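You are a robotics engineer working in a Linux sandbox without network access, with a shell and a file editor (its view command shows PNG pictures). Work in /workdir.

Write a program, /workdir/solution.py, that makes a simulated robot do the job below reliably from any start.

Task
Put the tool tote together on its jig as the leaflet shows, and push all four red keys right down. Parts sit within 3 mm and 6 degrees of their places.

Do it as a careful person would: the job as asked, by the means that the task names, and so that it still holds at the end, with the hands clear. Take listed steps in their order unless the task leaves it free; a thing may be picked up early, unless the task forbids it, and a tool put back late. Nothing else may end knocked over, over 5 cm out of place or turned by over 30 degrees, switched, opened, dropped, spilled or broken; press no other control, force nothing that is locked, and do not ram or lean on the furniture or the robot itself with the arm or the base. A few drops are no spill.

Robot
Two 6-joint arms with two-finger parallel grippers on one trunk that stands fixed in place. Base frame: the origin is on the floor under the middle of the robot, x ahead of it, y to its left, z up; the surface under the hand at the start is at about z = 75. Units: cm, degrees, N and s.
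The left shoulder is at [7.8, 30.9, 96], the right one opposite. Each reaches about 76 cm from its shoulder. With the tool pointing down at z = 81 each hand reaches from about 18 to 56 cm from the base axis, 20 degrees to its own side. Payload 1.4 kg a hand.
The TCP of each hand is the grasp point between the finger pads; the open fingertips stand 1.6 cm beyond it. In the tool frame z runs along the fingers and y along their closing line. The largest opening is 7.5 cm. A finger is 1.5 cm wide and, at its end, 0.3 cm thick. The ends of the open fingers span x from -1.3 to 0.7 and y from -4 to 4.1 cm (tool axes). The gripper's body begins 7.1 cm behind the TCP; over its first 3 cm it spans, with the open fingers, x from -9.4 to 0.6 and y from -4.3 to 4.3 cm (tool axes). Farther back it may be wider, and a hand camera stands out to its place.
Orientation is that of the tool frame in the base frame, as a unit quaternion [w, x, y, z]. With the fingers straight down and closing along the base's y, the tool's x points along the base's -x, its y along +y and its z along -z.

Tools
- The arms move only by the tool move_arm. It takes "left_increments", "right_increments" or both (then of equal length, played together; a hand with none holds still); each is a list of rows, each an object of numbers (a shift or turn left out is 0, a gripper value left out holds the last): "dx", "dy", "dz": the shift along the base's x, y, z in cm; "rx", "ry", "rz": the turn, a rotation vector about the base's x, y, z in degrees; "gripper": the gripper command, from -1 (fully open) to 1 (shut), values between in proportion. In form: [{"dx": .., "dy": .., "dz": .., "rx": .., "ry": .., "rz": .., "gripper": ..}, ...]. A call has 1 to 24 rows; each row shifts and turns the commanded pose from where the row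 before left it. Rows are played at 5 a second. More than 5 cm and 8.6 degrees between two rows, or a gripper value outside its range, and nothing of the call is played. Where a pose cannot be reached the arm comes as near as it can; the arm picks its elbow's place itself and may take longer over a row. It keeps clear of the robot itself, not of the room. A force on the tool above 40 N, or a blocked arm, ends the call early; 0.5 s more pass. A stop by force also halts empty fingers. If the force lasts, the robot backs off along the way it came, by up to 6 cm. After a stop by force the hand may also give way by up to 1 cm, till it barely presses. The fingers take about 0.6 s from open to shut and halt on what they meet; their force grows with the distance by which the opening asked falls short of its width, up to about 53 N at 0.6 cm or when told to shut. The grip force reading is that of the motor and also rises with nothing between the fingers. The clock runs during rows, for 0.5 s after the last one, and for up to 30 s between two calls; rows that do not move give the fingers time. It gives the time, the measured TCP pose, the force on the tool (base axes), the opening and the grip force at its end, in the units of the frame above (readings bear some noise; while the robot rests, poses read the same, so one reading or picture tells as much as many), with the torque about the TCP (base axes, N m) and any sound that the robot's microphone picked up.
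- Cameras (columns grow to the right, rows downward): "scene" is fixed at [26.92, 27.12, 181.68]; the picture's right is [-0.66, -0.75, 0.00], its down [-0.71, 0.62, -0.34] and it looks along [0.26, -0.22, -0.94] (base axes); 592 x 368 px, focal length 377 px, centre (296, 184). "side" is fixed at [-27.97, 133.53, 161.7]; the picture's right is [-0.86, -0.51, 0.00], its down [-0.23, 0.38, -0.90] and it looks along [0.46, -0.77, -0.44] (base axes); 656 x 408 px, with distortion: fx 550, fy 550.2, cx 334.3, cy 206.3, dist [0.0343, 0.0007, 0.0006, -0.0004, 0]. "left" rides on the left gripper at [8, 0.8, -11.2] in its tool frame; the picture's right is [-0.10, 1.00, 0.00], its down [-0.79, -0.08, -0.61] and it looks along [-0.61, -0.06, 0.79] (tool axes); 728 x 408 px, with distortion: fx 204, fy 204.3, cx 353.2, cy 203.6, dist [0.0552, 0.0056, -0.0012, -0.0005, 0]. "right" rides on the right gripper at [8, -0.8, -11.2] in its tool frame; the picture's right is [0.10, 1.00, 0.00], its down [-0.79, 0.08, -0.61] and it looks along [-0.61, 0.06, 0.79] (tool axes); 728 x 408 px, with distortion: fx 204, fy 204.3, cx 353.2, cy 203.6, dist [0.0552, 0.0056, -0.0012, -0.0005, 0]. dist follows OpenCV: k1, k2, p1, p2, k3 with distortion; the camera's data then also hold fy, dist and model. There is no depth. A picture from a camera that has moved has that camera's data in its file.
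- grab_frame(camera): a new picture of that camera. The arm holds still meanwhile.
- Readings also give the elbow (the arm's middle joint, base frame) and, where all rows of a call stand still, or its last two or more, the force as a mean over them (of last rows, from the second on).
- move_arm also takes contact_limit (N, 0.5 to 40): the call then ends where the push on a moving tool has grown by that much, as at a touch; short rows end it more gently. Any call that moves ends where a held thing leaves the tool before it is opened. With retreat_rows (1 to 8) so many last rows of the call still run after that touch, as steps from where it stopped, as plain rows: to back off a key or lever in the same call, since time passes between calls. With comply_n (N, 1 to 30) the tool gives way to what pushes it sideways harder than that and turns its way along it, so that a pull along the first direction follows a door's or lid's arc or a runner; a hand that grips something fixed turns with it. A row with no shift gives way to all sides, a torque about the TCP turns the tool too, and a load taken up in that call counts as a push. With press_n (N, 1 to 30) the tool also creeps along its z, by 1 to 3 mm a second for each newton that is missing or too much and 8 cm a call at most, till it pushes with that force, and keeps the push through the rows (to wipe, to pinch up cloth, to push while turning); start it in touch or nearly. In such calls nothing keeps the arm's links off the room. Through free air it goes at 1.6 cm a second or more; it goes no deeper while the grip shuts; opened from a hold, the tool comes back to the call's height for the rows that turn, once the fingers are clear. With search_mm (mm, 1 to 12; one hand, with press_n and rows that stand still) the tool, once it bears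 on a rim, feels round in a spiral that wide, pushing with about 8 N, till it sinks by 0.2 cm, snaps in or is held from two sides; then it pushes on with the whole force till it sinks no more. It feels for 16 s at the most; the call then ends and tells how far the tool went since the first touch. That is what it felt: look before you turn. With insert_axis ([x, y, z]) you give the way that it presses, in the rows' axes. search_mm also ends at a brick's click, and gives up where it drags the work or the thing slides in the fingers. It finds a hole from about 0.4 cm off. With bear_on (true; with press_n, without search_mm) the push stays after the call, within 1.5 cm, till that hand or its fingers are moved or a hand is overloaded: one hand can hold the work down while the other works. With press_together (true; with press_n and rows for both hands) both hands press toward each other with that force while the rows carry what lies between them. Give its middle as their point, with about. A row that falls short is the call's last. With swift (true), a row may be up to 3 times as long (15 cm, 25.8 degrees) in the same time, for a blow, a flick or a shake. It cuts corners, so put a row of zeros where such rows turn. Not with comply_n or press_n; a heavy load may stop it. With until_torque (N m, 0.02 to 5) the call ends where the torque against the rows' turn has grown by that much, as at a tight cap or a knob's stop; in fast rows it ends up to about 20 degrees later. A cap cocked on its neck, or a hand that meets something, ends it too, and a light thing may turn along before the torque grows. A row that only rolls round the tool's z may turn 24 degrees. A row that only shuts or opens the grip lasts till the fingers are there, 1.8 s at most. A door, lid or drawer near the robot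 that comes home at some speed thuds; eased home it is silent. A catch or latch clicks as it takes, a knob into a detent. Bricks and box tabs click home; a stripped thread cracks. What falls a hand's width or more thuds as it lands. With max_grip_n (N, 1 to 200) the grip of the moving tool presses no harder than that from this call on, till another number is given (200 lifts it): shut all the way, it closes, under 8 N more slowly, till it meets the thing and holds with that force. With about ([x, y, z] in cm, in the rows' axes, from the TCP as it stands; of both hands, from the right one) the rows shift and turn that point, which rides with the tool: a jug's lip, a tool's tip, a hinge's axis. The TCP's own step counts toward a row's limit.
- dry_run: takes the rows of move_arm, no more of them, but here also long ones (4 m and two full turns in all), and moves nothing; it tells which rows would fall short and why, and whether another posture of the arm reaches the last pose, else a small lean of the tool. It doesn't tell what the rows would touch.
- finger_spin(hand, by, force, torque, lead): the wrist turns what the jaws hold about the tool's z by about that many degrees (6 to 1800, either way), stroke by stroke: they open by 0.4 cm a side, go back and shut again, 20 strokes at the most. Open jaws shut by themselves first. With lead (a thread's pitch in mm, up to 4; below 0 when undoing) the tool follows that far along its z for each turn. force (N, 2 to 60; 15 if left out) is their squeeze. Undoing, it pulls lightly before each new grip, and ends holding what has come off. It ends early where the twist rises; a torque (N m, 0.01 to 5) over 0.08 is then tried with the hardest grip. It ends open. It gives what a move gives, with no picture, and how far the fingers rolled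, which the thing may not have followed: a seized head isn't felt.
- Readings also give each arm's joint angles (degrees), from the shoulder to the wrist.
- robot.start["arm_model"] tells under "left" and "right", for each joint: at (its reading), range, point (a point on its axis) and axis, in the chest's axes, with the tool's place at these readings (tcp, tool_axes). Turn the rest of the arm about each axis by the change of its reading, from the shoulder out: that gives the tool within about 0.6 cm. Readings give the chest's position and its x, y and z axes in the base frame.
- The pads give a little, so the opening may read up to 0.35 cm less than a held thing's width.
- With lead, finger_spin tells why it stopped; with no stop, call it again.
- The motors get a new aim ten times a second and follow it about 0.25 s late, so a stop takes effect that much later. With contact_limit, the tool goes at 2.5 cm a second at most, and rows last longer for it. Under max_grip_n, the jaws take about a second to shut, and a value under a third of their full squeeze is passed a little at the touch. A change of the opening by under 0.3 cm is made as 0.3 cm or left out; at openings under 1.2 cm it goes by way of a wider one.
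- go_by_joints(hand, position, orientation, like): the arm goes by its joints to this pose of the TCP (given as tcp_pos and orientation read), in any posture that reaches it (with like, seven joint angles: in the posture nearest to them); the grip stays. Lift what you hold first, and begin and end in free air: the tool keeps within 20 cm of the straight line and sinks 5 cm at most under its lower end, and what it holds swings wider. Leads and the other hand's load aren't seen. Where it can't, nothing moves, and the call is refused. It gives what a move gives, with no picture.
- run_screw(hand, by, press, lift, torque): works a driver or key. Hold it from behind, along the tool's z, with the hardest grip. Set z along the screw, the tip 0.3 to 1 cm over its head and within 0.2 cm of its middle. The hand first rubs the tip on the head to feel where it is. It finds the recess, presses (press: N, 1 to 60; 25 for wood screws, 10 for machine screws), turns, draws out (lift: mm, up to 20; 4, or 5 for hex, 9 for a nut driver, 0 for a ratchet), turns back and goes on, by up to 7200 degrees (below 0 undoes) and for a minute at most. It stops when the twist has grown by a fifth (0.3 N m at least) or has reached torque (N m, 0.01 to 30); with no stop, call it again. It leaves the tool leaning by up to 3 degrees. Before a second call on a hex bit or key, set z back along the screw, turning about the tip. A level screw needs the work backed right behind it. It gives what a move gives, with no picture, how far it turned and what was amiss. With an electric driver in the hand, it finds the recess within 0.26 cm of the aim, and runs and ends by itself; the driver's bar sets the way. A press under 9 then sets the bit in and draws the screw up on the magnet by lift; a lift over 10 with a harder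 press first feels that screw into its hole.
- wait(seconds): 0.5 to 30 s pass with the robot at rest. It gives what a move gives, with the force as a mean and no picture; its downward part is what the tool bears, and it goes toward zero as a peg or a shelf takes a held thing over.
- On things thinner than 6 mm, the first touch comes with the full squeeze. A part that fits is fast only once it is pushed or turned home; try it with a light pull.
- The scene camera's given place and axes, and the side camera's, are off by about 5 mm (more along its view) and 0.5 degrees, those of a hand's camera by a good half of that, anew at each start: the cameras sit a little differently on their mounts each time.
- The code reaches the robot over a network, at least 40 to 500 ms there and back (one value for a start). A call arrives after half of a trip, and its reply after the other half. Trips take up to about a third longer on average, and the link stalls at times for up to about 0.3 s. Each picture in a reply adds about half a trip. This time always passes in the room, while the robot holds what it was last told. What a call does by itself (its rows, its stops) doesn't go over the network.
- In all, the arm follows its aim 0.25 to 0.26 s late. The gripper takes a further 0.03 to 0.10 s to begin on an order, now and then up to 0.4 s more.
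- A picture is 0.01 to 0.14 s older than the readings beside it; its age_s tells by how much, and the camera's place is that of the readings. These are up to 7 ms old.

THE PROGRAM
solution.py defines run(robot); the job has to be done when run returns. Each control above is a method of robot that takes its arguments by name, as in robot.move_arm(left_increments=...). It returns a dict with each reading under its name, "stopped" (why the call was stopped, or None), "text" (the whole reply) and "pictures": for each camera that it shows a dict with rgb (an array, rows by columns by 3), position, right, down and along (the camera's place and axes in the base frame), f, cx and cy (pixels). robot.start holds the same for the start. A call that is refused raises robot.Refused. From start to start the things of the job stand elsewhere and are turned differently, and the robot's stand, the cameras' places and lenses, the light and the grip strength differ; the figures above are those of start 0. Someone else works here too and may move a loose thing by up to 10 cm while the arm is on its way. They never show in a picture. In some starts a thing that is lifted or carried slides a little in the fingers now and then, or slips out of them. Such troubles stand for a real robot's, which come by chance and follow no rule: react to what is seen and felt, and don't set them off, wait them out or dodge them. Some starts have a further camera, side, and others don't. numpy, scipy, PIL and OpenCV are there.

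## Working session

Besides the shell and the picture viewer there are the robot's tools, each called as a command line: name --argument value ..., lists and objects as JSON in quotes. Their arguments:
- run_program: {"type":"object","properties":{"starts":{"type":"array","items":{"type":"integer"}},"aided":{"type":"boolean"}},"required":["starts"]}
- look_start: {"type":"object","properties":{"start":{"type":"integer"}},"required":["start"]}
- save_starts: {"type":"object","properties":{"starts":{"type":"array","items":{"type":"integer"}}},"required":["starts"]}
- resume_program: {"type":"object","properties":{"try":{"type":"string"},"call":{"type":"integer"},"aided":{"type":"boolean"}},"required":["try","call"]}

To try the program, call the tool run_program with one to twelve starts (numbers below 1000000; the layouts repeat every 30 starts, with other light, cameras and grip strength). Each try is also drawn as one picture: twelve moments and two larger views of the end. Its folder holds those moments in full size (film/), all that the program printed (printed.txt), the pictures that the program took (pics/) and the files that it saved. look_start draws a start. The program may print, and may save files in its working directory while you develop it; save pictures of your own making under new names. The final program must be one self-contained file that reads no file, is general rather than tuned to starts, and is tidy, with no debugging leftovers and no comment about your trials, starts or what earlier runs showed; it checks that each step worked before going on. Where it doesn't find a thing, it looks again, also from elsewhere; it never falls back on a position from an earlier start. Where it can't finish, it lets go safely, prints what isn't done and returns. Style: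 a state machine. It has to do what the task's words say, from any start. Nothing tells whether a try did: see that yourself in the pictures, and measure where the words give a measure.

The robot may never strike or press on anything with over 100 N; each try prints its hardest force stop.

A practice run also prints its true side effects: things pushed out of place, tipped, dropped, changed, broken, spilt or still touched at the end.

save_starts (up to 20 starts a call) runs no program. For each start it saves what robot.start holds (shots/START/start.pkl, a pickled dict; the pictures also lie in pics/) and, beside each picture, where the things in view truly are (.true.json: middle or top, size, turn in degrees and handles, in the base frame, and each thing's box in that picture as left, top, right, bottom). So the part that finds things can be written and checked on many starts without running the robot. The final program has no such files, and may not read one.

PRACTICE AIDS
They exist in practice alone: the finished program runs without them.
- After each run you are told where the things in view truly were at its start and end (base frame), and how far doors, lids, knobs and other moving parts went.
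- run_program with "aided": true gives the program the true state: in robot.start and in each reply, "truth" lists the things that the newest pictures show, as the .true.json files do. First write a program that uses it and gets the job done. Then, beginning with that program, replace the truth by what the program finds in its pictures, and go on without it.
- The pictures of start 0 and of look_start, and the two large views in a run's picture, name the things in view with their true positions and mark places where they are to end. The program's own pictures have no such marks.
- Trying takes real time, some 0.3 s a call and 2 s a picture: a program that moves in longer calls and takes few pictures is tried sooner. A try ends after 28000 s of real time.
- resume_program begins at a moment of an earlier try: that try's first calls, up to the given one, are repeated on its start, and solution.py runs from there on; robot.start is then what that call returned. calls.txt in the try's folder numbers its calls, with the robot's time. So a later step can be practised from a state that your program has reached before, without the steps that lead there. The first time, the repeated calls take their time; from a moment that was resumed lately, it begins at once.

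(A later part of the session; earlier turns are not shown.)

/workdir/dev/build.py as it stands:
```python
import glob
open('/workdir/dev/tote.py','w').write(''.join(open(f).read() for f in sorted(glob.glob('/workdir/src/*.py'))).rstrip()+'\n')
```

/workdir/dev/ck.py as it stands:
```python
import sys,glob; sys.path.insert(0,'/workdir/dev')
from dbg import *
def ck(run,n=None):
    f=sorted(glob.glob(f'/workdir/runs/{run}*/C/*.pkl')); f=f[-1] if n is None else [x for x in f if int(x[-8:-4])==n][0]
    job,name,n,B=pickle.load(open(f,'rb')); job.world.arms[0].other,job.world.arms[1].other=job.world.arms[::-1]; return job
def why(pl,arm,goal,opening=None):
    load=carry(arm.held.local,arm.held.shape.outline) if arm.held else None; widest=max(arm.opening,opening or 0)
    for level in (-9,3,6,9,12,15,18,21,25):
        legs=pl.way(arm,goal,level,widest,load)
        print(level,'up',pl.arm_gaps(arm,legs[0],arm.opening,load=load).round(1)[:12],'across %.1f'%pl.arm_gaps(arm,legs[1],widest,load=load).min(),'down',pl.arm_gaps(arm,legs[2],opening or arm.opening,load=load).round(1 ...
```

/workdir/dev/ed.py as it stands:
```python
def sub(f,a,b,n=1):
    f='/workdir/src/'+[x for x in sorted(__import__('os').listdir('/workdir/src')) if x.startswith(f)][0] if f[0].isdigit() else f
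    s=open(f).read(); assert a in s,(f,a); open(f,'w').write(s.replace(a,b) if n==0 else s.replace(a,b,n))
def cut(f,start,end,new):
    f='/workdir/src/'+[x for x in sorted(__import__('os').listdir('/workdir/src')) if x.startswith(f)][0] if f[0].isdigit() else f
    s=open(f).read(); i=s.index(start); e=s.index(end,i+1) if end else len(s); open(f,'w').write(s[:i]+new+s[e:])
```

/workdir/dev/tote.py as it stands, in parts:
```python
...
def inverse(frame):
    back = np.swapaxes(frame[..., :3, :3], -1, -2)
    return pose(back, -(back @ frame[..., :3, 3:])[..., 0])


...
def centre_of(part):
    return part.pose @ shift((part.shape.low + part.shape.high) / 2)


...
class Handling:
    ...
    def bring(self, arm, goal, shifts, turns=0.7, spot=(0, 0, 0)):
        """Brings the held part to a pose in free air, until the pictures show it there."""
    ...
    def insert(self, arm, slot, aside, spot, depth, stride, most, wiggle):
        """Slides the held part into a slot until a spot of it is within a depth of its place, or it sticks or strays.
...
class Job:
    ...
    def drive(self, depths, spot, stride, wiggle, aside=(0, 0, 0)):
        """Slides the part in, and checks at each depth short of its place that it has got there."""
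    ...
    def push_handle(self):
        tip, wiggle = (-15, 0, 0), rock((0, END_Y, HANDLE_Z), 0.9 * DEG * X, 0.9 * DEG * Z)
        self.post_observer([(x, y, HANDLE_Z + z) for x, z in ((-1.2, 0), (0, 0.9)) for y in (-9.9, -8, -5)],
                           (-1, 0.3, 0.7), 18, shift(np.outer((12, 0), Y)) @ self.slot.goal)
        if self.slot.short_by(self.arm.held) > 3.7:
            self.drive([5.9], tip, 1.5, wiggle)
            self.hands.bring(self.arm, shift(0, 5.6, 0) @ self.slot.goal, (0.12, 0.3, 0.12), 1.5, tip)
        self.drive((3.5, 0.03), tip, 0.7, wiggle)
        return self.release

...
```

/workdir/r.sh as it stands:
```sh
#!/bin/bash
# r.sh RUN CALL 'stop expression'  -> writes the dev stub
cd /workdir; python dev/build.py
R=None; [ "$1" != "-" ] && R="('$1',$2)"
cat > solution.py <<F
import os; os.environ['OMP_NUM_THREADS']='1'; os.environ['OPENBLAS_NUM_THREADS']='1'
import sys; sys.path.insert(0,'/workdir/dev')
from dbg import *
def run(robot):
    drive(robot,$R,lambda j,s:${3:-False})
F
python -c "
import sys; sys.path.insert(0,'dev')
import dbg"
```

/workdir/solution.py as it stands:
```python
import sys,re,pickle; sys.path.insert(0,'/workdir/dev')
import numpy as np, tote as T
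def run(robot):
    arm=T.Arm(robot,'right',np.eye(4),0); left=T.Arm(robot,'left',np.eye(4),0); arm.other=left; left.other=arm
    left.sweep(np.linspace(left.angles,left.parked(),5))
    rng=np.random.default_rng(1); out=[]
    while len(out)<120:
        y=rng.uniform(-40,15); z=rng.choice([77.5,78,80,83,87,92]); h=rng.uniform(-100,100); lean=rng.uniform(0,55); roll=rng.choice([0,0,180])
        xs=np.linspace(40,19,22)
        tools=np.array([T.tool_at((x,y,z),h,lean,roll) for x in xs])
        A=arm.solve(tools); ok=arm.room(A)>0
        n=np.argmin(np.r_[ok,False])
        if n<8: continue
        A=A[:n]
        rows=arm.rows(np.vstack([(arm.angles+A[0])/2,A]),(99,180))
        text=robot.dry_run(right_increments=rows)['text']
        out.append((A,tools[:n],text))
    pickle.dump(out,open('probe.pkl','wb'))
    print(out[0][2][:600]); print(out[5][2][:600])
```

```bash
cd /workdir && python dev/build.py && cat > dev/off.py <<'E'
import sys; sys.path.insert(0,'dev')
from ck import *
import tote as T, numpy as np,re
for run in sys.argv[1:]:
  for d in sorted(glob.glob(f'runs/{run}*')):
    log=open(d+'/log.txt').read()
    if 'check_tote' not in log: continue
    print(d)
    for n,st in re.findall(r'^\[(\d+)\] == (next_slot|finish)',log,re.M):
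        try: j=ck(d[5:],int(n))
        except Exception as e: continue
        if '-v' not in sys.argv and st!='finish': continue
        print(f'{n:>4}',' '.join('%5.2f/%5.2f'%tuple((T.centre_of(s.part)-s.nominal@T.inverse(s.part.pose)@T.centre_of(s.part))[:2,3]) for s in j.slots if s.part))
E
echo "bottom endL endR keyL keyR far near divR divL handle keyL keyR"; python dev/off.py 039 -v;  python dev/off.py 024 030 035; sed -n '/^\[636\] == push_handle/,/^\[674\] == check/p' runs/039_start19/log.txt | cut -c1-200 | grep -v "look " | tail -32
```

```text
bottom endL endR keyL keyR far near divR divL handle keyL keyR
runs/039_start19
  24 -0.01/-0.00
 114 -0.05/-0.08 -0.08/-0.08
 180 -0.09/-0.01 -0.08/ 0.04 -0.14/ 0.04
 247 -0.07/ 0.02  0.00/ 0.01 -0.12/-0.06 -0.03/ 0.03
 336 -0.04/ 0.05 -0.00/ 0.14 -0.06/ 0.06 -0.02/ 0.03 -0.06/ 0.06
 397 -0.00/ 0.06  0.06/ 0.15  0.00/ 0.00 -0.02/ 0.03 -0.04/ 0.03  0.06/ 0.07
 454 -0.01/ 0.06 -0.04/ 0.14 -0.08/-0.00 -0.04/ 0.12 -0.02/-0.02 -0.01/ 0.09  0.05/ 0.06
 503 -0.03/ 0.12 -0.04/ 0.17 -0.02/ 0.02  0.01/ 0.12 -0.03/-0.06  0.04/ 0.12 -0.03/ 0.06 -0.01/ 0.04
 544 -0.04/ 0.06 -0.00/ 0.13 -0.02/-0.02  0.01/ 0.12 -0.02/-0.04  0.05/ 0.08 -0.06/ 0.06  0.00/ 0.09 -0.03/ 0.07
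 568 -0.03/ 0.08 -0.01/ 0.11 -0.05/-0.02  0.02/ 0.12 -0.03/-0.04  0.05/ 0.07 -0.07/ 0.06 -0.00/ 0.09 -0.04/ 0.07
 674 -0.05/ 0.05 -0.06/-0.02 -0.06/-0.08 -0.02/ 0.13 -0.03/-0.04  0.03/-0.01 -0.05/ 0.06 -0.01/ 0.04 -0.03/-0.03 -0.10/-0.40
 734 -0.07/-0.01 -0.02/-0.15 -0.08/-0.18 -0.05/ 0.08 -0.03/-0.04 -0.04/-0.10 -0.03/-0.06 -0.04/-0.16 -0.11/-0.16 -0.07/-0.47 -0.07/-0.35
 774 -0.06/-0.02 -0.04/-0.12 -0.07/-0.18 -0.05/ 0.08 -0.05/-0.09 -0.03/-0.10 -0.05/-0.07 -0.04/-0.16 -0.09/-0.17 -0.07/-0.47 -0.07/-0.36
 825 -0.07/-0.03 -0.07/-0.01 -0.09/-0.20 -0.05/ 0.08 -0.07/-0.12 -0.01/-0.14 -0.07/-0.10 -0.03/-0.18 -0.09/-0.16 -0.04/-0.46 -0.07/-0.36
 850 -0.07/-0.03 -0.07/ 0.01 -0.09/-0.20 -0.05/ 0.08 -0.07/-0.12 -0.01/-0.15 -0.07/-0.10 -0.03/-0.18 -0.09/-0.15 -0.04/-0.46 -0.07/-0.36
 932 -0.10/-0.03 -0.04/ 0.05 -0.06/-0.16 -0.05/ 0.08 -0.06/-0.10 -0.02/-0.14 -0.04/-0.13  0.02/-0.14 -0.12/-0.13 -0.04/-0.44 -0.10/-0.33 -0.01/-0.33
 942 -0.11/-0.06 -0.05/-0.00 -0.13/-0.14 -0.08/ 0.07 -0.08/-0.14 -0.03/-0.13 -0.06/-0.13  0.01/-0.15 -0.12/-0.13 -0.06/-0.44 -0.08/-0.31 -0.04/-0.24
runs/024_start1
 997 -0.02/-0.03  0.07/ 0.08 -0.09/-0.09  0.07/ 0.05  0.03/-0.09  0.02/-0.15 -0.01/-0.09 -0.02/-0.09 -0.02/-0.08 -0.01/-0.07  0.13/-0.10 -0.07/-0.05
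runs/024_start3
 912 -0.07/-0.04  0.06/ 0.03 -0.15/-0.15  0.09/-0.00 -0.11/-0.08 -0.03/-0.20 -0.04/-0.04 -0.01/-0.12 -0.06/-0.20 -0.05/-0.11  0.12/-0.12 -0.13/-0.17
runs/030_start13
 891 -0.05/-0.03  0.08/ 0.08 -0.17/-0.11  0.08/ 0.02 -0.10/-0.08 -0.04/-0.19 -0.04/ 0.06 -0.06/-0.11 -0.02/-0.14 -0.03/-0.39  0.16/-0.22 -0.17/-0.35
runs/030_start7
1212  0.01/-0.05  0.10/ 0.05 -0.10/-0.11  0.16/ 0.01  0.00/-0.13  0.04/-0.17  0.03/ 0.08 -0.01/-0.12  0.11/-0.13  0.01/-0.32  0.18/ 0.01 -0.06/-0.19
runs/035_start10
 934 -0.07/-0.05  0.04/ 0.02 -0.17/-0.14  0.10/-0.03 -0.07/-0.08 -0.04/-0.12 -0.03/-0.08 -0.16/-0.09 -0.08/-0.14 -0.06/-0.26  0.08/-0.06 -0.17/-0.16
runs/035_start5
 849  0.01/-0.08  0.01/-0.02  0.02/-0.16  0.05/ 0.00 -0.02/-0.17  0.05/-0.18  0.02/-0.18 -0.10/-0.13 -0.06/-0.22  0.03/-0.11  0.13/-0.10  0.07/-0.13
runs/035_start6
 842 -0.07/-0.07 -0.09/ 0.05 -0.03/-0.11 -0.05/-0.02 -0.01/-0.17 -0.02/-0.12 -0.04/-0.11 -0.16/-0.14 -0.14/-0.16 -0.03/-0.09 -0.06/-0.01  0.00/-0.07
[636] == push_handle handle t=955
[640]  travel r (-1.19 -6.66 20.91) miss (-0.25 -0.18 -0.23 | -0.3 0.5 -0.3) room 48
[640]  observer (-15.01 -3.80 22.57)
[641]  recapture right handle True 0.83 0
[642]  watch handle at (0.10 11.88 -0.12 | -3.0 -0.1 0.6) inhand (0.20 -0.02 -0.43 | -0.3 0.3 -0.5) true(-0.1 11.8 12.2 y90 t3) est-true(0.15 0.02 -0.11)
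[643]  stroke f [-0. -0. -0.]  to (0.00 10.40 0.00 | at (0.21 10.49 -0.06 | 0.1 0.0 0.3) F [-3.  0. -2.]
[644]  stroke f [-0. -0. -0.]  to (0.00 8.99 0.00 |  at (0.23 9.01 -0.01 | 0.0 -0.0 0.2) F [-2.  0. -1.]
[645]  stroke f [-0. -0. -0.]  to (0.00 7.51 0.00 |  at (0.17 7.63 -0.06 | 0.2 -0.2 0.2) F [-0.  1. -1.]
[646]  stroke f [-0. -0. -0.]  to (0.00 6.13 0.00 |  at (0.15 6.23 0.05 | -0.1 -0.2 0.3) F [-2.  1. -1.]
[647]  stroke f [-0. -0. -0.]  to (0.00 5.75 0.00 |  at (0.17 5.89 0.01 | 0.1 -0.2 0.3) F [-0.  1. -1.]
[649]  watch handle at (0.09 5.88 -0.02 | 0.2 -0.2 0.4) inhand (0.17 -0.02 -0.41 | -0.3 0.3 -0.5) true(-0.1 5.8 12.3 y90 t0) est-true(0.14 0.01 -0.11)
[650]  slide l  to (-0.05 19.32 12.99) miss (-0.03 -0.17 0.00 | -0.0 0.1 -0.2) F [-2.  1. -1.]
[651]  slide l  to (-0.05 19.32 12.99) miss (-0.04 -0.10 0.00 | -0.1 0.3 -0.2) F [-2.  0. -2.]
[652]  slide l  to (-0.05 19.32 12.99) miss (-0.06 -0.01 -0.01 | -0.1 0.1 0.1) F [-3.  1. -2.]
[654]  watch handle at (0.05 5.63 -0.01 | 0.1 -0.0 -0.1) inhand (0.16 -0.02 -0.39 | -0.3 0.2 -0.5) true(-0.1 5.6 12.3 y89 t0) est-true(0.09 -0.05 -0.10)
[655]  stroke f [-0. -0. -0.]  to (0.00 4.93 0.00 |  at (0.06 4.82 -0.08 | -0.0 -0.2 -0.0) F [-5.  0. -1.]
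[656]  stroke f [-0. -0. -0.]  to (0.00 4.12 0.00 |  at (0.19 4.33 -0.12 | 0.3 0.2 0.4) F [-1.  1. -2.]
[657]  stroke f [-0. -0. -0.]  to (0.00 3.63 0.00 |  at (0.26 3.75 -0.12 | 0.3 0.3 0.4) F [-3.  1. -2.]
[658]  stroke f [-0. -0. -0.]  to (0.00 3.35 0.00 |  at (0.28 3.34 -0.17 | 0.3 0.2 0.5) F [3. 0. 0.]
[660]  watch handle at (0.13 3.28 -0.08 | 0.2 0.1 0.3) inhand (0.14 -0.02 -0.37 | -0.2 0.2 -0.4) true(-0.1 3.3 12.2 y90 t0) est-true(0.16 -0.09 -0.07)
[661]  stroke f [-0. -0. -0.]  to (0.00 2.58 0.00 |  at (0.14 2.63 -0.04 | 0.1 -0.1 0.2) F [-2.  1. -2.]
[662]  stroke f [-0. -0. -0.]  to (0.00 1.93 0.00 |  at (0.19 1.98 -0.06 | 0.2 -0.1 0.4) F [-3.  1. -2.]
[663]  stroke f [-0. -0. -0.]  to (0.00 1.28 0.00 |  at (0.16 1.44 -0.03 | 0.2 -0.2 0.3) F [-1.  1. -1.]
[664]  stroke f [-0. -0. -0.]  to (0.00 0.74 0.00 |  at (0.21 0.79 -0.09 | 0.2 -0.2 0.4) F [-3.  2. -0.]
[665]  stroke f [-0. -0. -0.]  to (0.00 0.09 0.00 |  at (0.21 0.16 -0.01 | 0.1 -0.1 0.4) F [-2.  1. -2.]
[666]  stroke f [-0. -0. -0.]  to (0.00 -0.12 0.00 | at (0.17 0.04 -0.05 | 0.2 -0.0 0.3) F [-2.  2. -2.]
[667]  stroke f [-0. -0. -0.]  to (0.00 -0.12 0.00 | at (0.17 0.04 -0.05 | 0.2 -0.0 0.3) F [-2.  2. -1.]
[668]  stroke f [-0. -1. -0.] W to (0.00 -0.12 0.00 | at (0.04 -0.50 0.21 | -0.5 -0.1 0.0) F [ 4. -1. -1.]
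[670]  watch handle at (0.04 -0.50 -0.04 | -0.0 -0.1 0.2) inhand (0.15 -0.03 -0.37 | -0.2 0.7 -0.4) true(-0.1 -0.5 12.2 y90 t0) est-true(0.06 -0.08 -0.04)
[670] == release handle t=999
[671]  grip l 3.3499999999999996 -> 3.33
[674] == check_fit handle t=1003 (-0.10 -0.40 -0.01 | -0.0 -0.1 -0.2) true(-0.1 -0.5 12.2 y90 t0) est-true(0.00 0.10 -0.01)
```

```bash
cd /workdir && python - <<'E'
import sys; sys.path.insert(0,'dev')
from ed import *
sub('80','''        self.drive((3.5, 0.03), tip, 0.7, wiggle)
''','''        self.drive((3.5, 0.35), tip, 0.7, wiggle)
        self.hands.bring(self.arm, self.slot.goal, (0.4, 0.08, 0.4), 2)
''')
E
./r.sh 039_start19 636 "s=='seat_key'"; cat src/55_finder.py
```

```text
def slid(part):
    """How far a part may have moved between the pads, in their axes; a small one can also sit askew."""
    return spread((0.5, 0.02, 0.5), (3, 6, 3) if part.name == "key" else (0.3, 6, 0.5))


def unrest(frame, shape):
    """How far a part may be from a guess that has it lying level, in its own axes: more so at the board's rim."""
    points = carry(frame, shape.outline)
    overhangs = (np.abs(points[:, :2] - BOARD_MIDDLE) > BOARD_REACH).any()
    upward, lengthwise = frame[2, :3] ** 2, np.eye(3)[(shape.high - shape.low).argmax()]
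    tilts = np.where(lengthwise, 15, 5) if overhangs else 1
    return spread(1.5 * (1 - upward) + (0.3 if overhangs else 0.05) * upward, tilts * (1 - upward) + 8 * upward)


class Finder:
    """Looks in one picture for a part whose place is not known, by its colour and its silhouette."""

    def __init__(self, world, arm, view, part):
        self.world, self.view, self.part, self.shape = world, view, part, part.shape
        self.eye, self.solids = view.pose[:3, 3], world.solids(arm, part)
        self.alike = view.looks_like(part.shape.material).astype(np.uint8)
        self.explained = view.blind_spot([solid for solid in self.solids if solid[0].material == self.shape.material]) > 0
        self.explained |= view.blind_spot(world.hand_solids(arm)) > 1
        self.probes = part.shape.outline[::len(part.shape.outline) // 70 + 1]
        self.depth = self.off_colour = None

    def on_level(self, rays, height):
        return self.eye + rays * ((height - self.eye[2]) / np.minimum(rays[:, 2:], -1e-3))

    def patches(self, near):
        """Pixels of each unexplained patch of the right colour over the work area, the likeliest first."""
        mask = cv2.morphologyEx(self.alike * ~self.explained, cv2.MORPH_OPEN, np.ones((3, 3)))
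        labels, found = cv2.connectedComponents(mask)[1], []
        for label in np.flatnonzero(np.bincount(labels.ravel())[1:] > 30) + 1:
            pixels = np.argwhere(labels == label)[:, ::-1].astype(float)
            rays = self.view.rays(pixels)
            spots = self.on_level(rays, 1.0)
            rim = (-0.5, -0.5) if self.shape.material == "pine" else (4, 12)
            inside = (np.abs(spots[:, :2] - BOARD_MIDDLE) < BOARD_REACH + rim).all(1)
            inside &= np.linalg.norm(spots - self.eye, axis=1) < 45
            distances = np.zeros(1) if near is None else np.linalg.norm(np.cross(near - self.eye, rays), axis=1)
            if self.part.holder:
                inside = distances < np.linalg.norm(self.shape.high - self.shape.low) / 2 + 5
            distance = distances.min()
            if inside.sum() > 30 and distance < 2:
                found.append((inside.sum() / (0.3 + distance), pixels[inside]))
        return [pixels for _, pixels in sorted(found, key=lambda entry: -entry[0])[:4]]

    def score(self, rays, frames):
        """The share of the rays that each pose covers, less what it puts where the part cannot be."""
        origins = np.repeat(carry(inverse(frames), self.eye[None]), len(rays), axis=1)
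        directions = rays @ frames[:, :3, :3]
        covered = np.isfinite(self.shape.cast(origins.reshape(-1, 3), directions.reshape(-1, 3))[0])
        points = carry(frames, self.probes)
        pixels = self.view.project(points)
        shows = sample(self.depth, pixels / 4) > np.linalg.norm(points - self.eye, axis=-1) - 0.4
        wrong = np.where(shows & self.view.contains(pixels), sample(self.off_colour, pixels), 0.1)
        sunk = np.minimum(-self.world.gaps(points, enough=0), 0.5)
        return covered.reshape(len(frames), -1).mean(1) - 2 * wrong.mean(1) - 4 * sunk.mean(1)

    def overlaps(self, patch, frames):
        """What each pose's silhouette shares with the patch, over what the two cover together."""
        extent = np.vstack([patch, self.view.project(carry(frames, self.probes)).reshape(-1, 2)])
        low, high = np.clip([extent.min(0) - 2, extent.max(0) + 2], 0, self.view.size - 1).astype(int)
        stride = int(np.sqrt(np.prod(high - low) / 8000)) + 1
        pixels = np.mgrid[low[0]:high[0] + 1:stride, low[1]:high[1] + 1:stride].reshape(2, -1).T
        pixels = pixels[~self.explained[pixels[:, 1], pixels[:, 0]]]
        rays, alike = self.view.rays(pixels.astype(float)), self.alike[pixels[:, 1], pixels[:, 0]] > 0
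        own = alike & (cKDTree(patch).query(pixels, distance_upper_bound=2)[0] < 2)
        depth = cast(self.solids, self.eye, rays)[0]
        hits = np.array([cast([(self.shape, frame)], self.eye, rays)[0] < depth + 0.2 for frame in frames])
        return (hits & alike).sum(1) / np.maximum((hits | own).sum(1), 1)

    def stretch(self, patch, start, sigmas):
        """Adjusts a pose until its silhouette reaches as far as the patch does, in every direction."""
        def flatten(points):
            local = carry(inverse(self.view.pose), points)
            return local[:, :2] / np.maximum(local[:, 2:], 1e-3) * self.view.focal

        def misfit(step):
            beyond = (flatten(carry(start @ twist(step * sigmas), points)) @ directions).max(0) - reach.max(0) - 0.5
            return np.r_[np.where(cut_off, np.minimum(beyond, 0), beyond), step]

        points, flat = np.vstack(self.shape.corners), flatten(self.eye + self.view.rays(patch))
        angles = np.arange(24) * 15 * DEG
        directions = np.linalg.inv(np.linalg.cholesky(np.cov(flat.T) + np.eye(2))).T @ [np.cos(angles), np.sin(angles)]
        directions /= np.linalg.norm(directions, axis=0)
        reach = flat @ directions
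        tips = patch[reach.argmax(0)]
        cut_off = ~self.view.contains(tips, 3) | (sample(self.depth, tips / 4) < np.linalg.norm(start[:3, 3] - self.eye) - 4)
        return start @ twist(least_squares(misfit, np.zeros(6), bounds=(-3, 3), loss="soft_l1", max_nfev=25).x * sigmas)

    def slides(self, patch):
        """Poses that could account for a patch if the part has sunk and swung between the pads."""
        pads, rays = self.part.holder.pose @ CONTACT, self.view.rays(patch[::len(patch) // 160 + 1])
        downhill, held = pads[:3, 1] * pads[2, 1] - Z, inverse(pads) @ self.part.pose
        for fall in np.array([0, 0.15, 0.3]) * min(np.linalg.norm(self.shape.high - self.shape.low), 18):
            yield climb(lambda trials: self.score(rays, trials @ held), shift(fall * downhill) @ pads,
                        np.diag((2 * slid(self.part)) ** 2), 4, 120) @ held, 0

    def guesses(self, patch):
        """Poses that could account for a patch, each with a bonus for being likely."""
        middle = (self.shape.low + self.shape.high) / 2
        size = np.linalg.norm(self.shape.high - middle)
        headings = spin("z", np.linspace(0, 2 * np.pi, int(9 * size), endpoint=False))
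        all_rays = self.view.rays(patch)
        rays = all_rays[::len(patch) // 160 + 1]
        sigmas = spread((0.3, 0.3, 0.01), (0.1, 0.1, 20 / size))
        for k, rest in enumerate(KINDS[self.part.name].rests):
            spots = self.on_level(all_rays, carry(rest, middle[None])[0, 2])
            spots = spots[np.unique(np.floor(spots[:, :2] / (0.4 + size / 25)), axis=0, return_index=True)[1]]
            centred = pose(rest[:3, :3]) @ shift(-middle)
            frames = (shift(spots[::len(spots) // 70 + 1])[:, None] @ headings).reshape(-1, 4, 4)
            scores = np.concatenate([self.score(rays[::3], batch @ centred)
                                     for batch in np.array_split(frames, len(frames) // 1500 + 1)])
            first = frames[scores.argmax()]
            second = frames[(scores - (frames[:, :3, 0] @ first[:3, 0] > 0.7)).argmax()]
            for start in (first, second):
                found = climb(lambda trials: self.score(rays, trials @ centred), start, np.diag(sigmas ** 2), 3, 120)
                yield found @ centred, 0.03 * (k == 0)
                yield self.stretch(patch, found @ centred, unrest(found @ centred, self.shape)), 0.03 * (k == 0)
        if self.part.name == "key":
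            yield from ((shift(RACK[0], RACK[1] + y, 3 - KEY_NECK), 0.05) for y in POCKETS)

    def candidates(self, near=None):
        """Up to three different poses that fit the likeliest patch, each with its merit."""
        for patch in self.patches(near):
            if self.depth is None:
                grid = self.view.grid(4)
                depth = cast(self.solids, self.eye, self.view.rays(grid.reshape(-1, 2)))[0].reshape(grid.shape[:2])
                self.depth = cv2.erode(np.minimum(depth, 999).astype(np.float32), np.ones((2, 2)))
                self.off_colour = np.clip(cv2.distanceTransform(1 - self.alike, cv2.DIST_L2, 3) / 3 - 0.25, 0, 1)
            frames, bonuses = map(np.array, zip(*(self.slides if self.part.holder else self.guesses)(patch)))
            merits, found = self.overlaps(patch, frames) + bonuses, []
            for k in np.argsort(-merits):
                alike = [frames[k] @ turn for turn in KINDS[self.part.name].turns]
                if merits[k] > max(0.35, merits.max() - 0.15) and all(
                        np.abs(apart(frame, other) / spread(0.6, 15)).max() > 1 for frame in alike for other, _ in found):
                    found.append((frames[k], merits[k]))
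            if found:
                return found[:3]
        return []
```

resume_program --try "039_start19" --call 636 --aided true

```text
start 19: the program ran to its end; ended at 970 s after 19 calls; force stops 0; side effects: none; picture: runs/041_start19/film.png
truly, at the start (base frame, cm): tote end middle [56.5, -24.2, 83.4], turned -90.0 degrees; tote handle middle [49.5, 43.9, 76.9], turned 149.0 degrees; tote end middle [56.5, 20.2, 83.4], turned 90.0 degrees; tenon key middle [35.2, 31.6, 76.8], turned -62.0 degrees; tote side middle [51.5, -32.0, 78.6], turned 0.0 degrees; tenon key middle [48.1, 25.0, 76.8], turned -116.0 degrees; tote side middle [51.5, -38.0, 78.6], turned 180.0 degrees; tenon key middle [41.5, 22.1, 78.9], turned -90.0 degrees; tote divider middle [56.5, 27.0, 78.5], turned 0.0 degrees; tenon key middle [45.7, 17.1, 76.8], turned 96.0 degrees; tote divider middle [56.5, 32.5, 78.5], turned 0.0 degrees; tote bottom middle [51.5, -2.0, 78.7], turned -90.0 degrees; tool tote jig board middle [49.0, -2.0, 77.2], turned -90.0 degrees
truly, at the end (base frame, cm): tote end middle [51.5, -12.7, 83.4], turned -90.0 degrees; tote handle middle [51.4, 9.8, 88.3], turned 90.0 degrees; tote end middle [51.4, 8.8, 83.4], turned 90.0 degrees; tenon key middle [51.5, 10.3, 79.7], turned -90.0 degrees; tote side middle [46.4, -2.1, 82.4], turned 90.0 degrees; tenon key middle [48.1, 25.0, 76.8], turned -116.0 degrees; tote side middle [56.5, -2.1, 82.4], turned -90.0 degrees; tenon key middle [41.5, 22.1, 78.9], turned -90.0 degrees; tote divider middle [51.5, -5.5, 82.3], turned 0.0 degrees; tenon key middle [51.5, -14.2, 79.7], turned 90.0 degrees; tote divider middle [51.4, 1.5, 82.3], turned 0.0 degrees; tote bottom middle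 [51.5, -1.9, 78.7], turned -90.0 degrees; tool tote jig board middle [49.0, -2.0, 77.2], turned -90.0 degrees; tool tote leaflet middle [81.6, 14.6, 88.3], turned -87.0 degrees
handle, push_handle: cannot unpack non-iterable Shape object
CRASH
handle, push_handle: cannot unpack non-iterable Shape object
CRASH
handle, push_handle: cannot unpack non-iterable Shape object
CRASH
handle, push_handle: cannot unpack non-iterable Shape object
CRASH
handle, push_handle: cannot unpack non-iterable Shape object
CRASH
handle, push_handle: cannot unpack non-iterable Shape object
CRASH
handle, push_handle: cannot unpack non-iterable Shape object
CRASH
handle, push_handle: cannot unpack non-iterable Shape object
CRASH
handle, push_handle: cannot unpack non-iterable Shape object
CRASH
handle, push_handle: cannot unpack non-iterable Shape object
CRASH
Not done: handle, left key of the handle, right key of the handle
handle, finish: cannot unpack non-iterable Shape object
CRASH
```

```bash
cd /workdir && grep -n "def drive" -A42 dev/dbg.py | cut -c1-220
```

```text
101:def drive(robot,resume=None,stop=None):
102-    import traceback
103-    rb=install(robot); traces(); os.makedirs('C',exist_ok=True)
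104-    if resume:
105-        import glob
106-        job,name,rb.n,B=pickle.load(open(glob.glob(f'/workdir/runs/{resume[0]}*/C/{resume[1]:04d}*.pkl')[0],'rb')); job.robot=rb
107-        if B is not None: rb.B=B
108-        for a in job.world.arms:
109-            a.robot=rb
110-            if not hasattr(a,'lens'): a.lens=Lens(pickle.load(open('/workdir/shots/0/start.pkl','rb'))['pictures'][a.name])
111-        job.world.arms[0].other,job.world.arms[1].other=job.world.arms[::-1]
112-        fresh=leaflet()
113-        for a,b in zip(job.slots,fresh): a.offsets,a.holds,a.nominal,a.relays=b.offsets,b.holds,b.nominal,0
114-        state=getattr(job,name)
115-        rb.start=dict(pickle.load(open('/workdir/shots/0/start.pkl','rb')),truth=rb.truth); rb.start['pictures'].pop('side',0); f2=Job(rb)
116-        for a,b in ((job,f2),(job.planner,f2.planner),(job.hands,f2.hands),(job.world,f2.world),*zip(job.slots,f2.slots),*zip(job.world.arms,f2.world.arms),*zip(job.world.parts,f2.world.parts)):
117-            for k,v in vars(b).items():
118-                if not hasattr(a,k) or k=='shape': setattr(a,k,v)
119-    else:
120-        job=Job(rb); state=job.find_jig
121-        e=[t for t in rb.truth or [] if t['name']=='tote end']
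122-        if len({tuple(t['centre']) for t in e})==2: rb.B=np.array([e[0]['centre'][0]-5,np.mean(list({t['centre'][1] for t in e})),76.1])
123-    rb.job=job
124-    try:
125-        while state:
126-            log('==',state.__name__,job.slot and job.slot.label,'t=%.0f'%rb.t,*([d6(apart(job.slot.part.pose,job.slot.nominal)),versus(job.slot.part)] if job.slot and job.slot.part else []))
127-            pickle.dump((job,state.__name__,rb.n,getattr(rb,'B',None)),open(f'C/{rb.n:04d}.pkl','wb'))
128-            if stop and stop(job,state.__name__): break
129-            state=job.step(state) if hasattr(job,'step') else state()
130-    except Exception: log(traceback.format_exc()); print(traceback.format_exc()[-600:])
131-    return job
```

```bash
cd /workdir && sed -i "s/if not hasattr(a,k) or k=='shape'/if not hasattr(a,k) or k in ('shape','backdrop')/" dev/dbg.py && sed -i "s/job.world.arms\[::-1\]; return job/job.world.arms[::-1]; job.planner.backdrop=Planner(job.world).backdrop; return job/" dev/ck.py && ./r.sh 039_start19 636 "False"
```

```text
(no output)
```

resume_program --try "039_start19" --call 636 --aided true

```text
start 19: the program ran to its end; ended at 1256 s after 200 calls; force stops 0; side effects: none; picture: runs/042_start19/film.png
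truly, at the start (base frame, cm): tote end middle [56.5, -24.2, 83.4], turned -90.0 degrees; tote handle middle [49.5, 43.9, 76.9], turned 149.0 degrees; tote end middle [56.5, 20.2, 83.4], turned 90.0 degrees; tenon key middle [35.2, 31.6, 76.8], turned -62.0 degrees; tote side middle [51.5, -32.0, 78.6], turned 0.0 degrees; tenon key middle [48.1, 25.0, 76.8], turned -116.0 degrees; tote side middle [51.5, -38.0, 78.6], turned 180.0 degrees; tenon key middle [41.5, 22.1, 78.9], turned -90.0 degrees; tote divider middle [56.5, 27.0, 78.5], turned 0.0 degrees; tenon key middle [45.7, 17.1, 76.8], turned 96.0 degrees; tote divider middle [56.5, 32.5, 78.5], turned 0.0 degrees; tote bottom middle [51.5, -2.0, 78.7], turned -90.0 degrees; tool tote jig board middle [49.0, -2.0, 77.2], turned -90.0 degrees
truly, at the end (base frame, cm): tote end middle [51.4, -12.7, 83.4], turned -90.0 degrees; tote handle middle [51.5, -2.1, 88.3], turned 90.0 degrees; tote end middle [51.4, 8.8, 83.4], turned 90.0 degrees; tenon key middle [51.5, 10.3, 79.7], turned -90.0 degrees; tote side middle [46.4, -1.9, 82.4], turned 90.0 degrees; tenon key middle [51.5, -14.1, 88.9], turned 90.0 degrees; tote side middle [56.5, -1.9, 82.4], turned -90.0 degrees; tenon key middle [51.4, 10.1, 88.9], turned -90.0 degrees; tote divider middle [51.5, -5.4, 82.3], turned 0.0 degrees; tenon key middle [51.5, -14.1, 79.7], turned 90.0 degrees; tote divider middle [51.4, 1.6, 82.3], turned 0.0 degrees
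The tote is together, with all four keys down.
```

```bash
cd /workdir && ./r.sh - - && cp -r src src_bak8
```

```text
(no output)
```

run_program --starts '[21,28,4,9,11,12]' --aided true

```text
start 21: the program ran to its end; ended at 1144 s after 809 calls; force stops 0; side effects: none; picture: runs/043_start21/film.png
truly, at the start (base frame, cm): tote end middle [56.5, -24.2, 83.4], turned -90.0 degrees; tote handle middle [36.7, 38.8, 76.9], turned 86.0 degrees; tote end middle [56.5, 20.2, 83.4], turned 90.0 degrees; tenon key middle [47.6, 41.3, 76.8], turned 172.0 degrees; tote side middle [51.5, -32.0, 78.6], turned 0.0 degrees; tenon key middle [44.6, 32.1, 76.8], turned -100.0 degrees; tote side middle [51.5, -38.0, 78.6], turned 180.0 degrees; tenon key middle [45.6, 24.7, 76.8], turned 54.0 degrees; tote divider middle [56.5, 27.0, 78.5], turned 0.0 degrees; tenon key middle [37.3, 20.1, 76.8], turned 39.0 degrees; tote divider middle [56.5, 32.5, 78.5], turned 0.0 degrees; tote bottom middle [51.5, -2.0, 78.7], turned -90.0 degrees; tool tote jig board middle [49.0, -2.0, 77.2], turned -90.0 degrees
truly, at the end (base frame, cm): tote end middle [51.4, -12.9, 83.4], turned -90.0 degrees; tote handle middle [51.5, -2.1, 88.3], turned -90.0 degrees; tote end middle [51.6, 8.7, 83.4], turned 90.0 degrees; tenon key middle [51.5, -14.3, 79.7], turned 90.0 degrees; tote side middle [46.5, -2.1, 82.4], turned 90.0 degrees; tenon key middle [51.4, -14.3, 88.9], turned 90.0 degrees; tote side middle [56.5, -2.2, 82.4], turned -90.0 degrees; tenon key middle [51.5, 10.1, 88.9], turned -90.0 degrees; tote divider middle [51.4, -5.7, 82.3], turned 0.0 degrees; tenon key middle [51.5, 10.2, 79.7], turned -90.0 degrees; tote divider middle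 [51.5, 1.3, 82.3], turned 0.0 degrees
The tote is together, with all four keys down.

start 28: the program ran to its end; ended at 1493 s after 982 calls; force stops 0; side effects: none; picture: runs/043_start28/film.png
truly, at the start (base frame, cm): tote end middle [51.5, -24.2, 83.4], turned -90.0 degrees; tote handle middle [44.8, 40.6, 76.9], turned -1.0 degrees; tote end middle [51.5, 20.2, 83.4], turned 90.0 degrees; tenon key middle [41.3, 35.2, 76.8], turned 123.0 degrees; tote side middle [46.5, -32.0, 78.6], turned 0.0 degrees; tenon key middle [31.5, 24.2, 76.8], turned 19.0 degrees; tote side middle [46.5, -38.0, 78.6], turned 180.0 degrees; tenon key middle [42.4, 22.2, 76.8], turned 114.0 degrees; tote divider middle [51.5, 27.0, 78.5], turned 0.0 degrees; tenon key middle [33.7, 12.1, 76.8], turned -47.0 degrees; tote divider middle [51.5, 32.5, 78.5], turned 0.0 degrees; tote bottom middle [46.5, -2.0, 78.7], turned -90.0 degrees; tool tote jig board middle [44.0, -2.0, 77.2], turned -90.0 degrees
truly, at the end (base frame, cm): tote end middle [46.4, -12.8, 83.4], turned -90.0 degrees; tote handle middle [46.5, -2.1, 88.3], turned -91.0 degrees; tote end middle [46.6, 8.7, 83.4], turned 90.0 degrees; tenon key middle [46.6, 10.1, 88.9], turned -90.0 degrees; tote side middle [41.5, -1.9, 82.4], turned 90.0 degrees; tenon key middle [46.5, -14.2, 79.7], turned 90.0 degrees; tote side middle [51.5, -2.0, 82.4], turned -90.0 degrees; tenon key middle [46.4, -14.2, 88.9], turned 90.0 degrees; tote divider middle [46.4, -5.4, 82.3], turned 0.0 degrees; tenon key middle [46.6, 10.2, 79.7], turned -91.0 degrees; tote divider middle [46.5, 1.6, 82.3], turned 0.0 degrees
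right key of the bottom, fetch: -1.0026666666666668 is not a number from -1 to 1
CRASH
right key of the bottom, fetch: the fingers did not close on the key
right key of the bottom, fetch: the key is no longer where it was
right divider, fit_divider: the divider has missed the way in
right divider, fit_divider: the divider does not go in
handle, fetch: no way to take the handle
The tote is together, with all four keys down.

start 4: the program ran to its end; ended at 1200 s after 801 calls; force stops 0; side effects: none; picture: runs/043_start4/film.png
truly, at the start (base frame, cm): tote end middle [56.5, -24.2, 83.4], turned -90.0 degrees; tote handle middle [50.5, 39.0, 76.9], turned 0.0 degrees; tote end middle [56.5, 20.2, 83.4], turned 90.0 degrees; tenon key middle [45.9, 34.6, 76.8], turned -13.0 degrees; tote side middle [51.5, -32.0, 78.6], turned 0.0 degrees; tenon key middle [33.4, 23.9, 76.8], turned -99.0 degrees; tote side middle [51.5, -38.0, 78.6], turned 180.0 degrees; tenon key middle [41.5, 22.1, 78.9], turned -90.0 degrees; tote divider middle [56.5, 27.0, 78.5], turned 0.0 degrees; tenon key middle [45.7, 19.8, 76.8], turned 135.0 degrees; tote divider middle [56.5, 32.5, 78.5], turned 0.0 degrees; tote bottom middle [51.5, -2.0, 78.7], turned -90.0 degrees; tool tote jig board middle [49.0, -2.0, 77.2], turned -90.0 degrees
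truly, at the end (base frame, cm): tote end middle [51.4, -12.8, 83.4], turned -90.0 degrees; tote handle middle [51.4, -2.1, 88.3], turned -90.0 degrees; tote end middle [51.5, 8.7, 83.4], turned 90.0 degrees; tenon key middle [51.5, 10.1, 88.9], turned -90.0 degrees; tote side middle [46.4, -2.0, 82.4], turned 90.0 degrees; tenon key middle [51.5, 10.2, 79.7], turned -90.0 degrees; tote side middle [56.4, -2.0, 82.4], turned -90.0 degrees; tenon key middle [51.4, -14.2, 79.7], turned 90.0 degrees; tote divider middle [51.4, -5.5, 82.3], turned 0.0 degrees; tenon key middle [51.4, -14.2, 88.9], turned 90.0 degrees; tote divider middle [51.4, 1.5, 82.3], turned 0.0 degrees
The tote is together, with all four keys down.

start 9: the program ran to its end; ended at 1266 s after 806 calls; force stops 0; side effects: none; picture: runs/043_start9/film.png
truly, at the start (base frame, cm): tote end middle [56.5, -24.2, 83.4], turned -90.0 degrees; tote handle middle [50.5, 39.0, 76.9], turned 0.0 degrees; tote end middle [56.5, 20.2, 83.4], turned 90.0 degrees; tenon key middle [42.4, 43.5, 76.8], turned 91.0 degrees; tote side middle [51.5, -32.0, 78.6], turned 0.0 degrees; tenon key middle [44.6, 33.6, 76.8], turned -118.0 degrees; tote side middle [51.5, -38.0, 78.6], turned 180.0 degrees; tenon key middle [45.7, 22.1, 76.8], turned 107.0 degrees; tote divider middle [56.5, 27.0, 78.5], turned 0.0 degrees; tenon key middle [36.8, 20.5, 76.8], turned 39.0 degrees; tote divider middle [56.5, 32.5, 78.5], turned 0.0 degrees
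truly, at the end (base frame, cm): tote end middle [51.4, -12.8, 83.4], turned -90.0 degrees; tote handle middle [51.5, -2.1, 88.3], turned -90.0 degrees; tote end middle [51.5, 8.7, 83.4], turned 90.0 degrees; tenon key middle [51.5, 10.1, 88.9], turned -90.0 degrees; tote side middle [46.5, -2.0, 82.4], turned 90.0 degrees; tenon key middle [51.4, -14.2, 79.7], turned 90.0 degrees; tote side middle [56.5, -2.0, 82.4], turned -90.0 degrees; tenon key middle [51.4, -14.2, 88.9], turned 89.0 degrees; tote divider middle [51.4, -5.5, 82.3], turned 0.0 degrees; tenon key middle [51.6, 10.2, 79.7], turned -90.0 degrees; tote divider middle [51.5, 1.5, 82.3], turned 0.0 degrees
The tote is together, with all four keys down.

start 11: the program ran to its end; ended at 1192 s after 846 calls; force stops 0; side effects: none; picture: runs/043_start11/film.png
truly, at the start (base frame, cm): tote end middle [51.5, -24.2, 83.4], turned -90.0 degrees; tote handle middle [40.6, 38.9, 76.9], turned -7.0 degrees; tote end middle [51.5, 20.2, 83.4], turned 90.0 degrees; tenon key middle [43.6, 31.9, 76.8], turned -93.0 degrees; tote side middle [46.5, -32.0, 78.6], turned 0.0 degrees; tenon key middle [41.4, 23.0, 76.8], turned 166.0 degrees; tote side middle [46.5, -38.0, 78.6], turned 180.0 degrees; tenon key middle [33.0, 19.8, 76.8], turned -43.0 degrees; tote divider middle [51.5, 27.0, 78.5], turned 0.0 degrees; tenon key middle [35.2, 7.8, 76.8], turned 129.0 degrees; tote divider middle [51.5, 32.5, 78.5], turned 0.0 degrees; tote bottom middle [46.5, -2.0, 78.7], turned -90.0 degrees; tool tote jig board middle [44.0, -2.0, 77.2], turned -90.0 degrees
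truly, at the end (base frame, cm): tote end middle [46.4, -12.8, 83.4], turned -90.0 degrees; tote handle middle [46.4, -2.1, 88.3], turned -90.0 degrees; tote end middle [46.4, 8.8, 83.4], turned 90.0 degrees; tenon key middle [46.4, 10.1, 88.9], turned -90.0 degrees; tote side middle [41.4, -1.9, 82.4], turned 90.0 degrees; tenon key middle [46.4, -14.2, 79.7], turned 90.0 degrees; tote side middle [51.4, -1.9, 82.4], turned -90.0 degrees; tenon key middle [46.4, 10.2, 79.7], turned -90.0 degrees; tote divider middle [46.3, -5.4, 82.3], turned 0.0 degrees; tenon key middle [46.4, -14.2, 88.9], turned 90.0 degrees; tote divider middle [46.4, 1.6, 82.3], turned 0.0 degrees
handle, fetch: the handle is no longer where it was
right key of the handle, fetch: the fingers did not close on the key
right key of the handle, fit_key: the right arm was stopped: out of reach
The tote is together, with all four keys down.

start 12: the program ran to its end; ended at 1152 s after 802 calls; force stops 0; side effects: none; picture: runs/043_start12/film.png
truly, at the start (base frame, cm): tote end middle [56.5, -19.2, 83.4], turned -90.0 degrees; tote handle middle [49.6, 47.2, 76.9], turned -154.0 degrees; tote end middle [56.5, 25.2, 83.4], turned 90.0 degrees; tenon key middle [49.5, 34.4, 76.8], turned 97.0 degrees; tote side middle [51.5, -27.0, 78.6], turned 0.0 degrees; tenon key middle [45.2, 30.8, 76.8], turned 49.0 degrees; tote side middle [51.5, -33.0, 78.6], turned 180.0 degrees; tenon key middle [37.7, 26.5, 76.8], turned -70.0 degrees; tote divider middle [56.5, 32.0, 78.5], turned 0.0 degrees; tenon key middle [32.1, 19.3, 76.8], turned -79.0 degrees; tote divider middle [56.5, 37.5, 78.5], turned 0.0 degrees
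truly, at the end (base frame, cm): tote end middle [51.4, -7.7, 83.4], turned -90.0 degrees; tote handle middle [51.5, 3.0, 88.3], turned 90.0 degrees; tote end middle [51.5, 13.8, 83.4], turned 90.0 degrees; tenon key middle [51.5, 15.2, 88.9], turned -90.0 degrees; tote side middle [46.4, 3.1, 82.4], turned 90.0 degrees; tenon key middle [51.4, -9.1, 88.9], turned 90.0 degrees; tote side middle [56.5, 3.0, 82.4], turned -90.0 degrees; tenon key middle [51.5, 15.2, 79.7], turned -90.0 degrees; tote divider middle [51.4, -0.5, 82.3], turned 0.0 degrees; tenon key middle [51.4, -9.2, 79.7], turned 90.0 degrees; tote divider middle [51.4, 6.5, 82.3], turned 0.0 degrees
The tote is together, with all four keys down.
```

```bash
cd /workdir; cat > dev/ctx.sh <<'E'
#!/bin/bash
# ctx.sh RUN pattern before after
grep -v "look \|slide . *to\| dry " /workdir/runs/$1/log.txt | grep -B${3:-8} -A${4:-3} "$2" | cut -c1-${5:-210}
E
chmod +x dev/ctx.sh; dev/ctx.sh 043_start28 "## right key of the bottom" 7 2; echo; dev/ctx.sh 043_start11 "## right key" 7 2
```

```text
[213]  travel l (-9.29 31.86 8.95) miss (0.06 -0.05 -0.04 | 0.0 -0.1 0.0) room 35
[214]  find key (-4.13 24.23 0.69) [ 0.01  1.   -0.  ] yaw 113 true(-4.1 24.2 0.7 y114 t90) est-true(-0.03 0.03 -0.01)
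[214] == fetch right key of the bottom t=320
[217]  travel l (-4.54 24.19 4.41) miss (-0.12 -0.01 0.00 | -0.1 0.0 0.0) room 57
[218]  confirm key (-4.11 24.23 0.71) true(-4.1 24.2 0.7 y114 t90) est-true(-0.01 0.03 0.01)
[221]  confirm key (-4.09 24.22 0.71) true(-4.1 24.2 0.7 y118 t90) est-true(0.01 0.02 0.01)
[223]  grip l 0 -> 2.89
[224] ## right key of the bottom, fetch: -1.0026666666666668 is not a number from -1 to 1
[224] ##! Traceback (most recent call last):
  File "/workdir/dev/tote.py", line 1909, in step
--
[238]  find key (-5.12 24.96 0.61) [ 0.03  1.   -0.01] yaw 133 true(-5.2 24.9 0.7 y169 t90) est-true(0.08 0.06 -0.09)
[238] == fetch right key of the bottom t=368
[242]  travel l (-5.58 25.37 4.27) miss (0.10 -0.00 -0.07 | 0.0 0.4 0.1) room 24
[243]  confirm key (-5.14 24.96 0.62) true(-5.2 24.9 0.7 y169 t90) est-true(0.06 0.06 -0.08)
[245]  confirm key (-5.14 24.96 0.62) true(-5.2 24.9 0.7 y-161 t90) est-true(0.06 0.06 -0.08)
[249]  grip l 0 -> 2.08
[250]  grip l 3.24 -> 3.27
[250] ## right key of the bottom, fetch: the fingers did not close on the key
[250] == recover right key of the bottom t=392
[252] == next_slot right key of the bottom t=394
--
[284]  grip l 2.91 -> 2.89
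[289]  travel l (-23.63 52.11 27.30) miss (-0.10 0.14 0.09 | -0.0 -0.4 -0.1) room 6
[293]  travel r (-13.63 3.33 9.29) miss (0.17 0.18 0.07 | 0.2 0.1 0.2) room 7
[294]  find key (-13.02 -2.92 0.67) [-0.  1. -0.] yaw 51 true(-13.0 -2.9 0.7 y150 t90) est-true(-0.02 -0.02 -0.03)
[294] == fetch right key of the bottom t=469
[298]  travel r (-14.84 -5.17 4.15) miss (0.10 0.08 0.10 | -0.1 -0.2 0.1) room 20
[299]  find key (-15.36 6.54 0.63) [0.   1.   0.02] yaw 51 true(-15.3 6.4 0.7 y149 t90) est-true(-0.06 0.14 -0.07)
[299] ## right key of the bottom, fetch: the key is no longer where it was
[299] == recover right key of the bottom t=477
[301] == next_slot right key of the bottom t=481

[713]  find key (-11.31 9.79 0.66) [ 0.  1. -0.] yaw 128 true(-11.3 9.8 0.7 y129 t90) est-true(-0.01 -0.01 -0.04)
[713] == fetch right key of the handle t=996
[717]  travel l (-12.17 9.51 4.36) miss (-0.06 0.05 -0.05 | 0.2 0.2 0.1) room 50
[718]  confirm key (-11.31 9.79 0.66) true(-11.3 9.8 0.7 y129 t90) est-true(-0.01 -0.01 -0.04)
[720]  confirm key (-11.30 9.78 0.66) true(-11.3 9.8 0.7 y129 t90) est-true(0.00 -0.02 -0.04)
[722]  grip l 0 -> 2.91
[723]  grip l 7.5 -> 7.49
[723] ## right key of the handle, fetch: the fingers did not close on the key
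[723] == recover right key of the handle t=1015
[725] == next_slot right key of the handle t=1016
--
[775]  travel r (-0.04 -13.53 19.00) miss (0.00 -0.15 -0.08 | -0.1 0.6 -0.3) room 24
[775] == fit_key right key of the handle t=1104
[782] !! None ['left hand out of reach, approached as far as the arm can: row 4 (row 4: the arm would meet the other arm; short by 1.8 cm and 0.0 degrees)', "left joints allow a turn about the tool's z of: [0.0
[782]  observer None
[783]  recapture right key False 0.50 0
[783]  watch key at (0.10 -0.33 4.32 | 0.2 -0.6 0.1) inhand (0.10 0.01 -0.01 | -0.0 -0.0 -0.0) true(0.0 -12.3 17.1 y90 t1) est-true(0.06 0.01 0.01)
[784] !! None ['right hand out of reach, approached as far as the arm can: row 1 (row 1: the arm would meet the other arm; short by 1.2 cm and 1.0 degrees)', "right joints allow a turn about the tool's z of: [2
[784] ## right key of the handle, fit_key: the right arm was stopped: out of reach
[784] == recover right key of the handle t=1117
[789]  travel l (-7.31 -10.33 23.11) miss (0.23 0.10 0.40 | -0.6 0.7 -0.1) room 39
```

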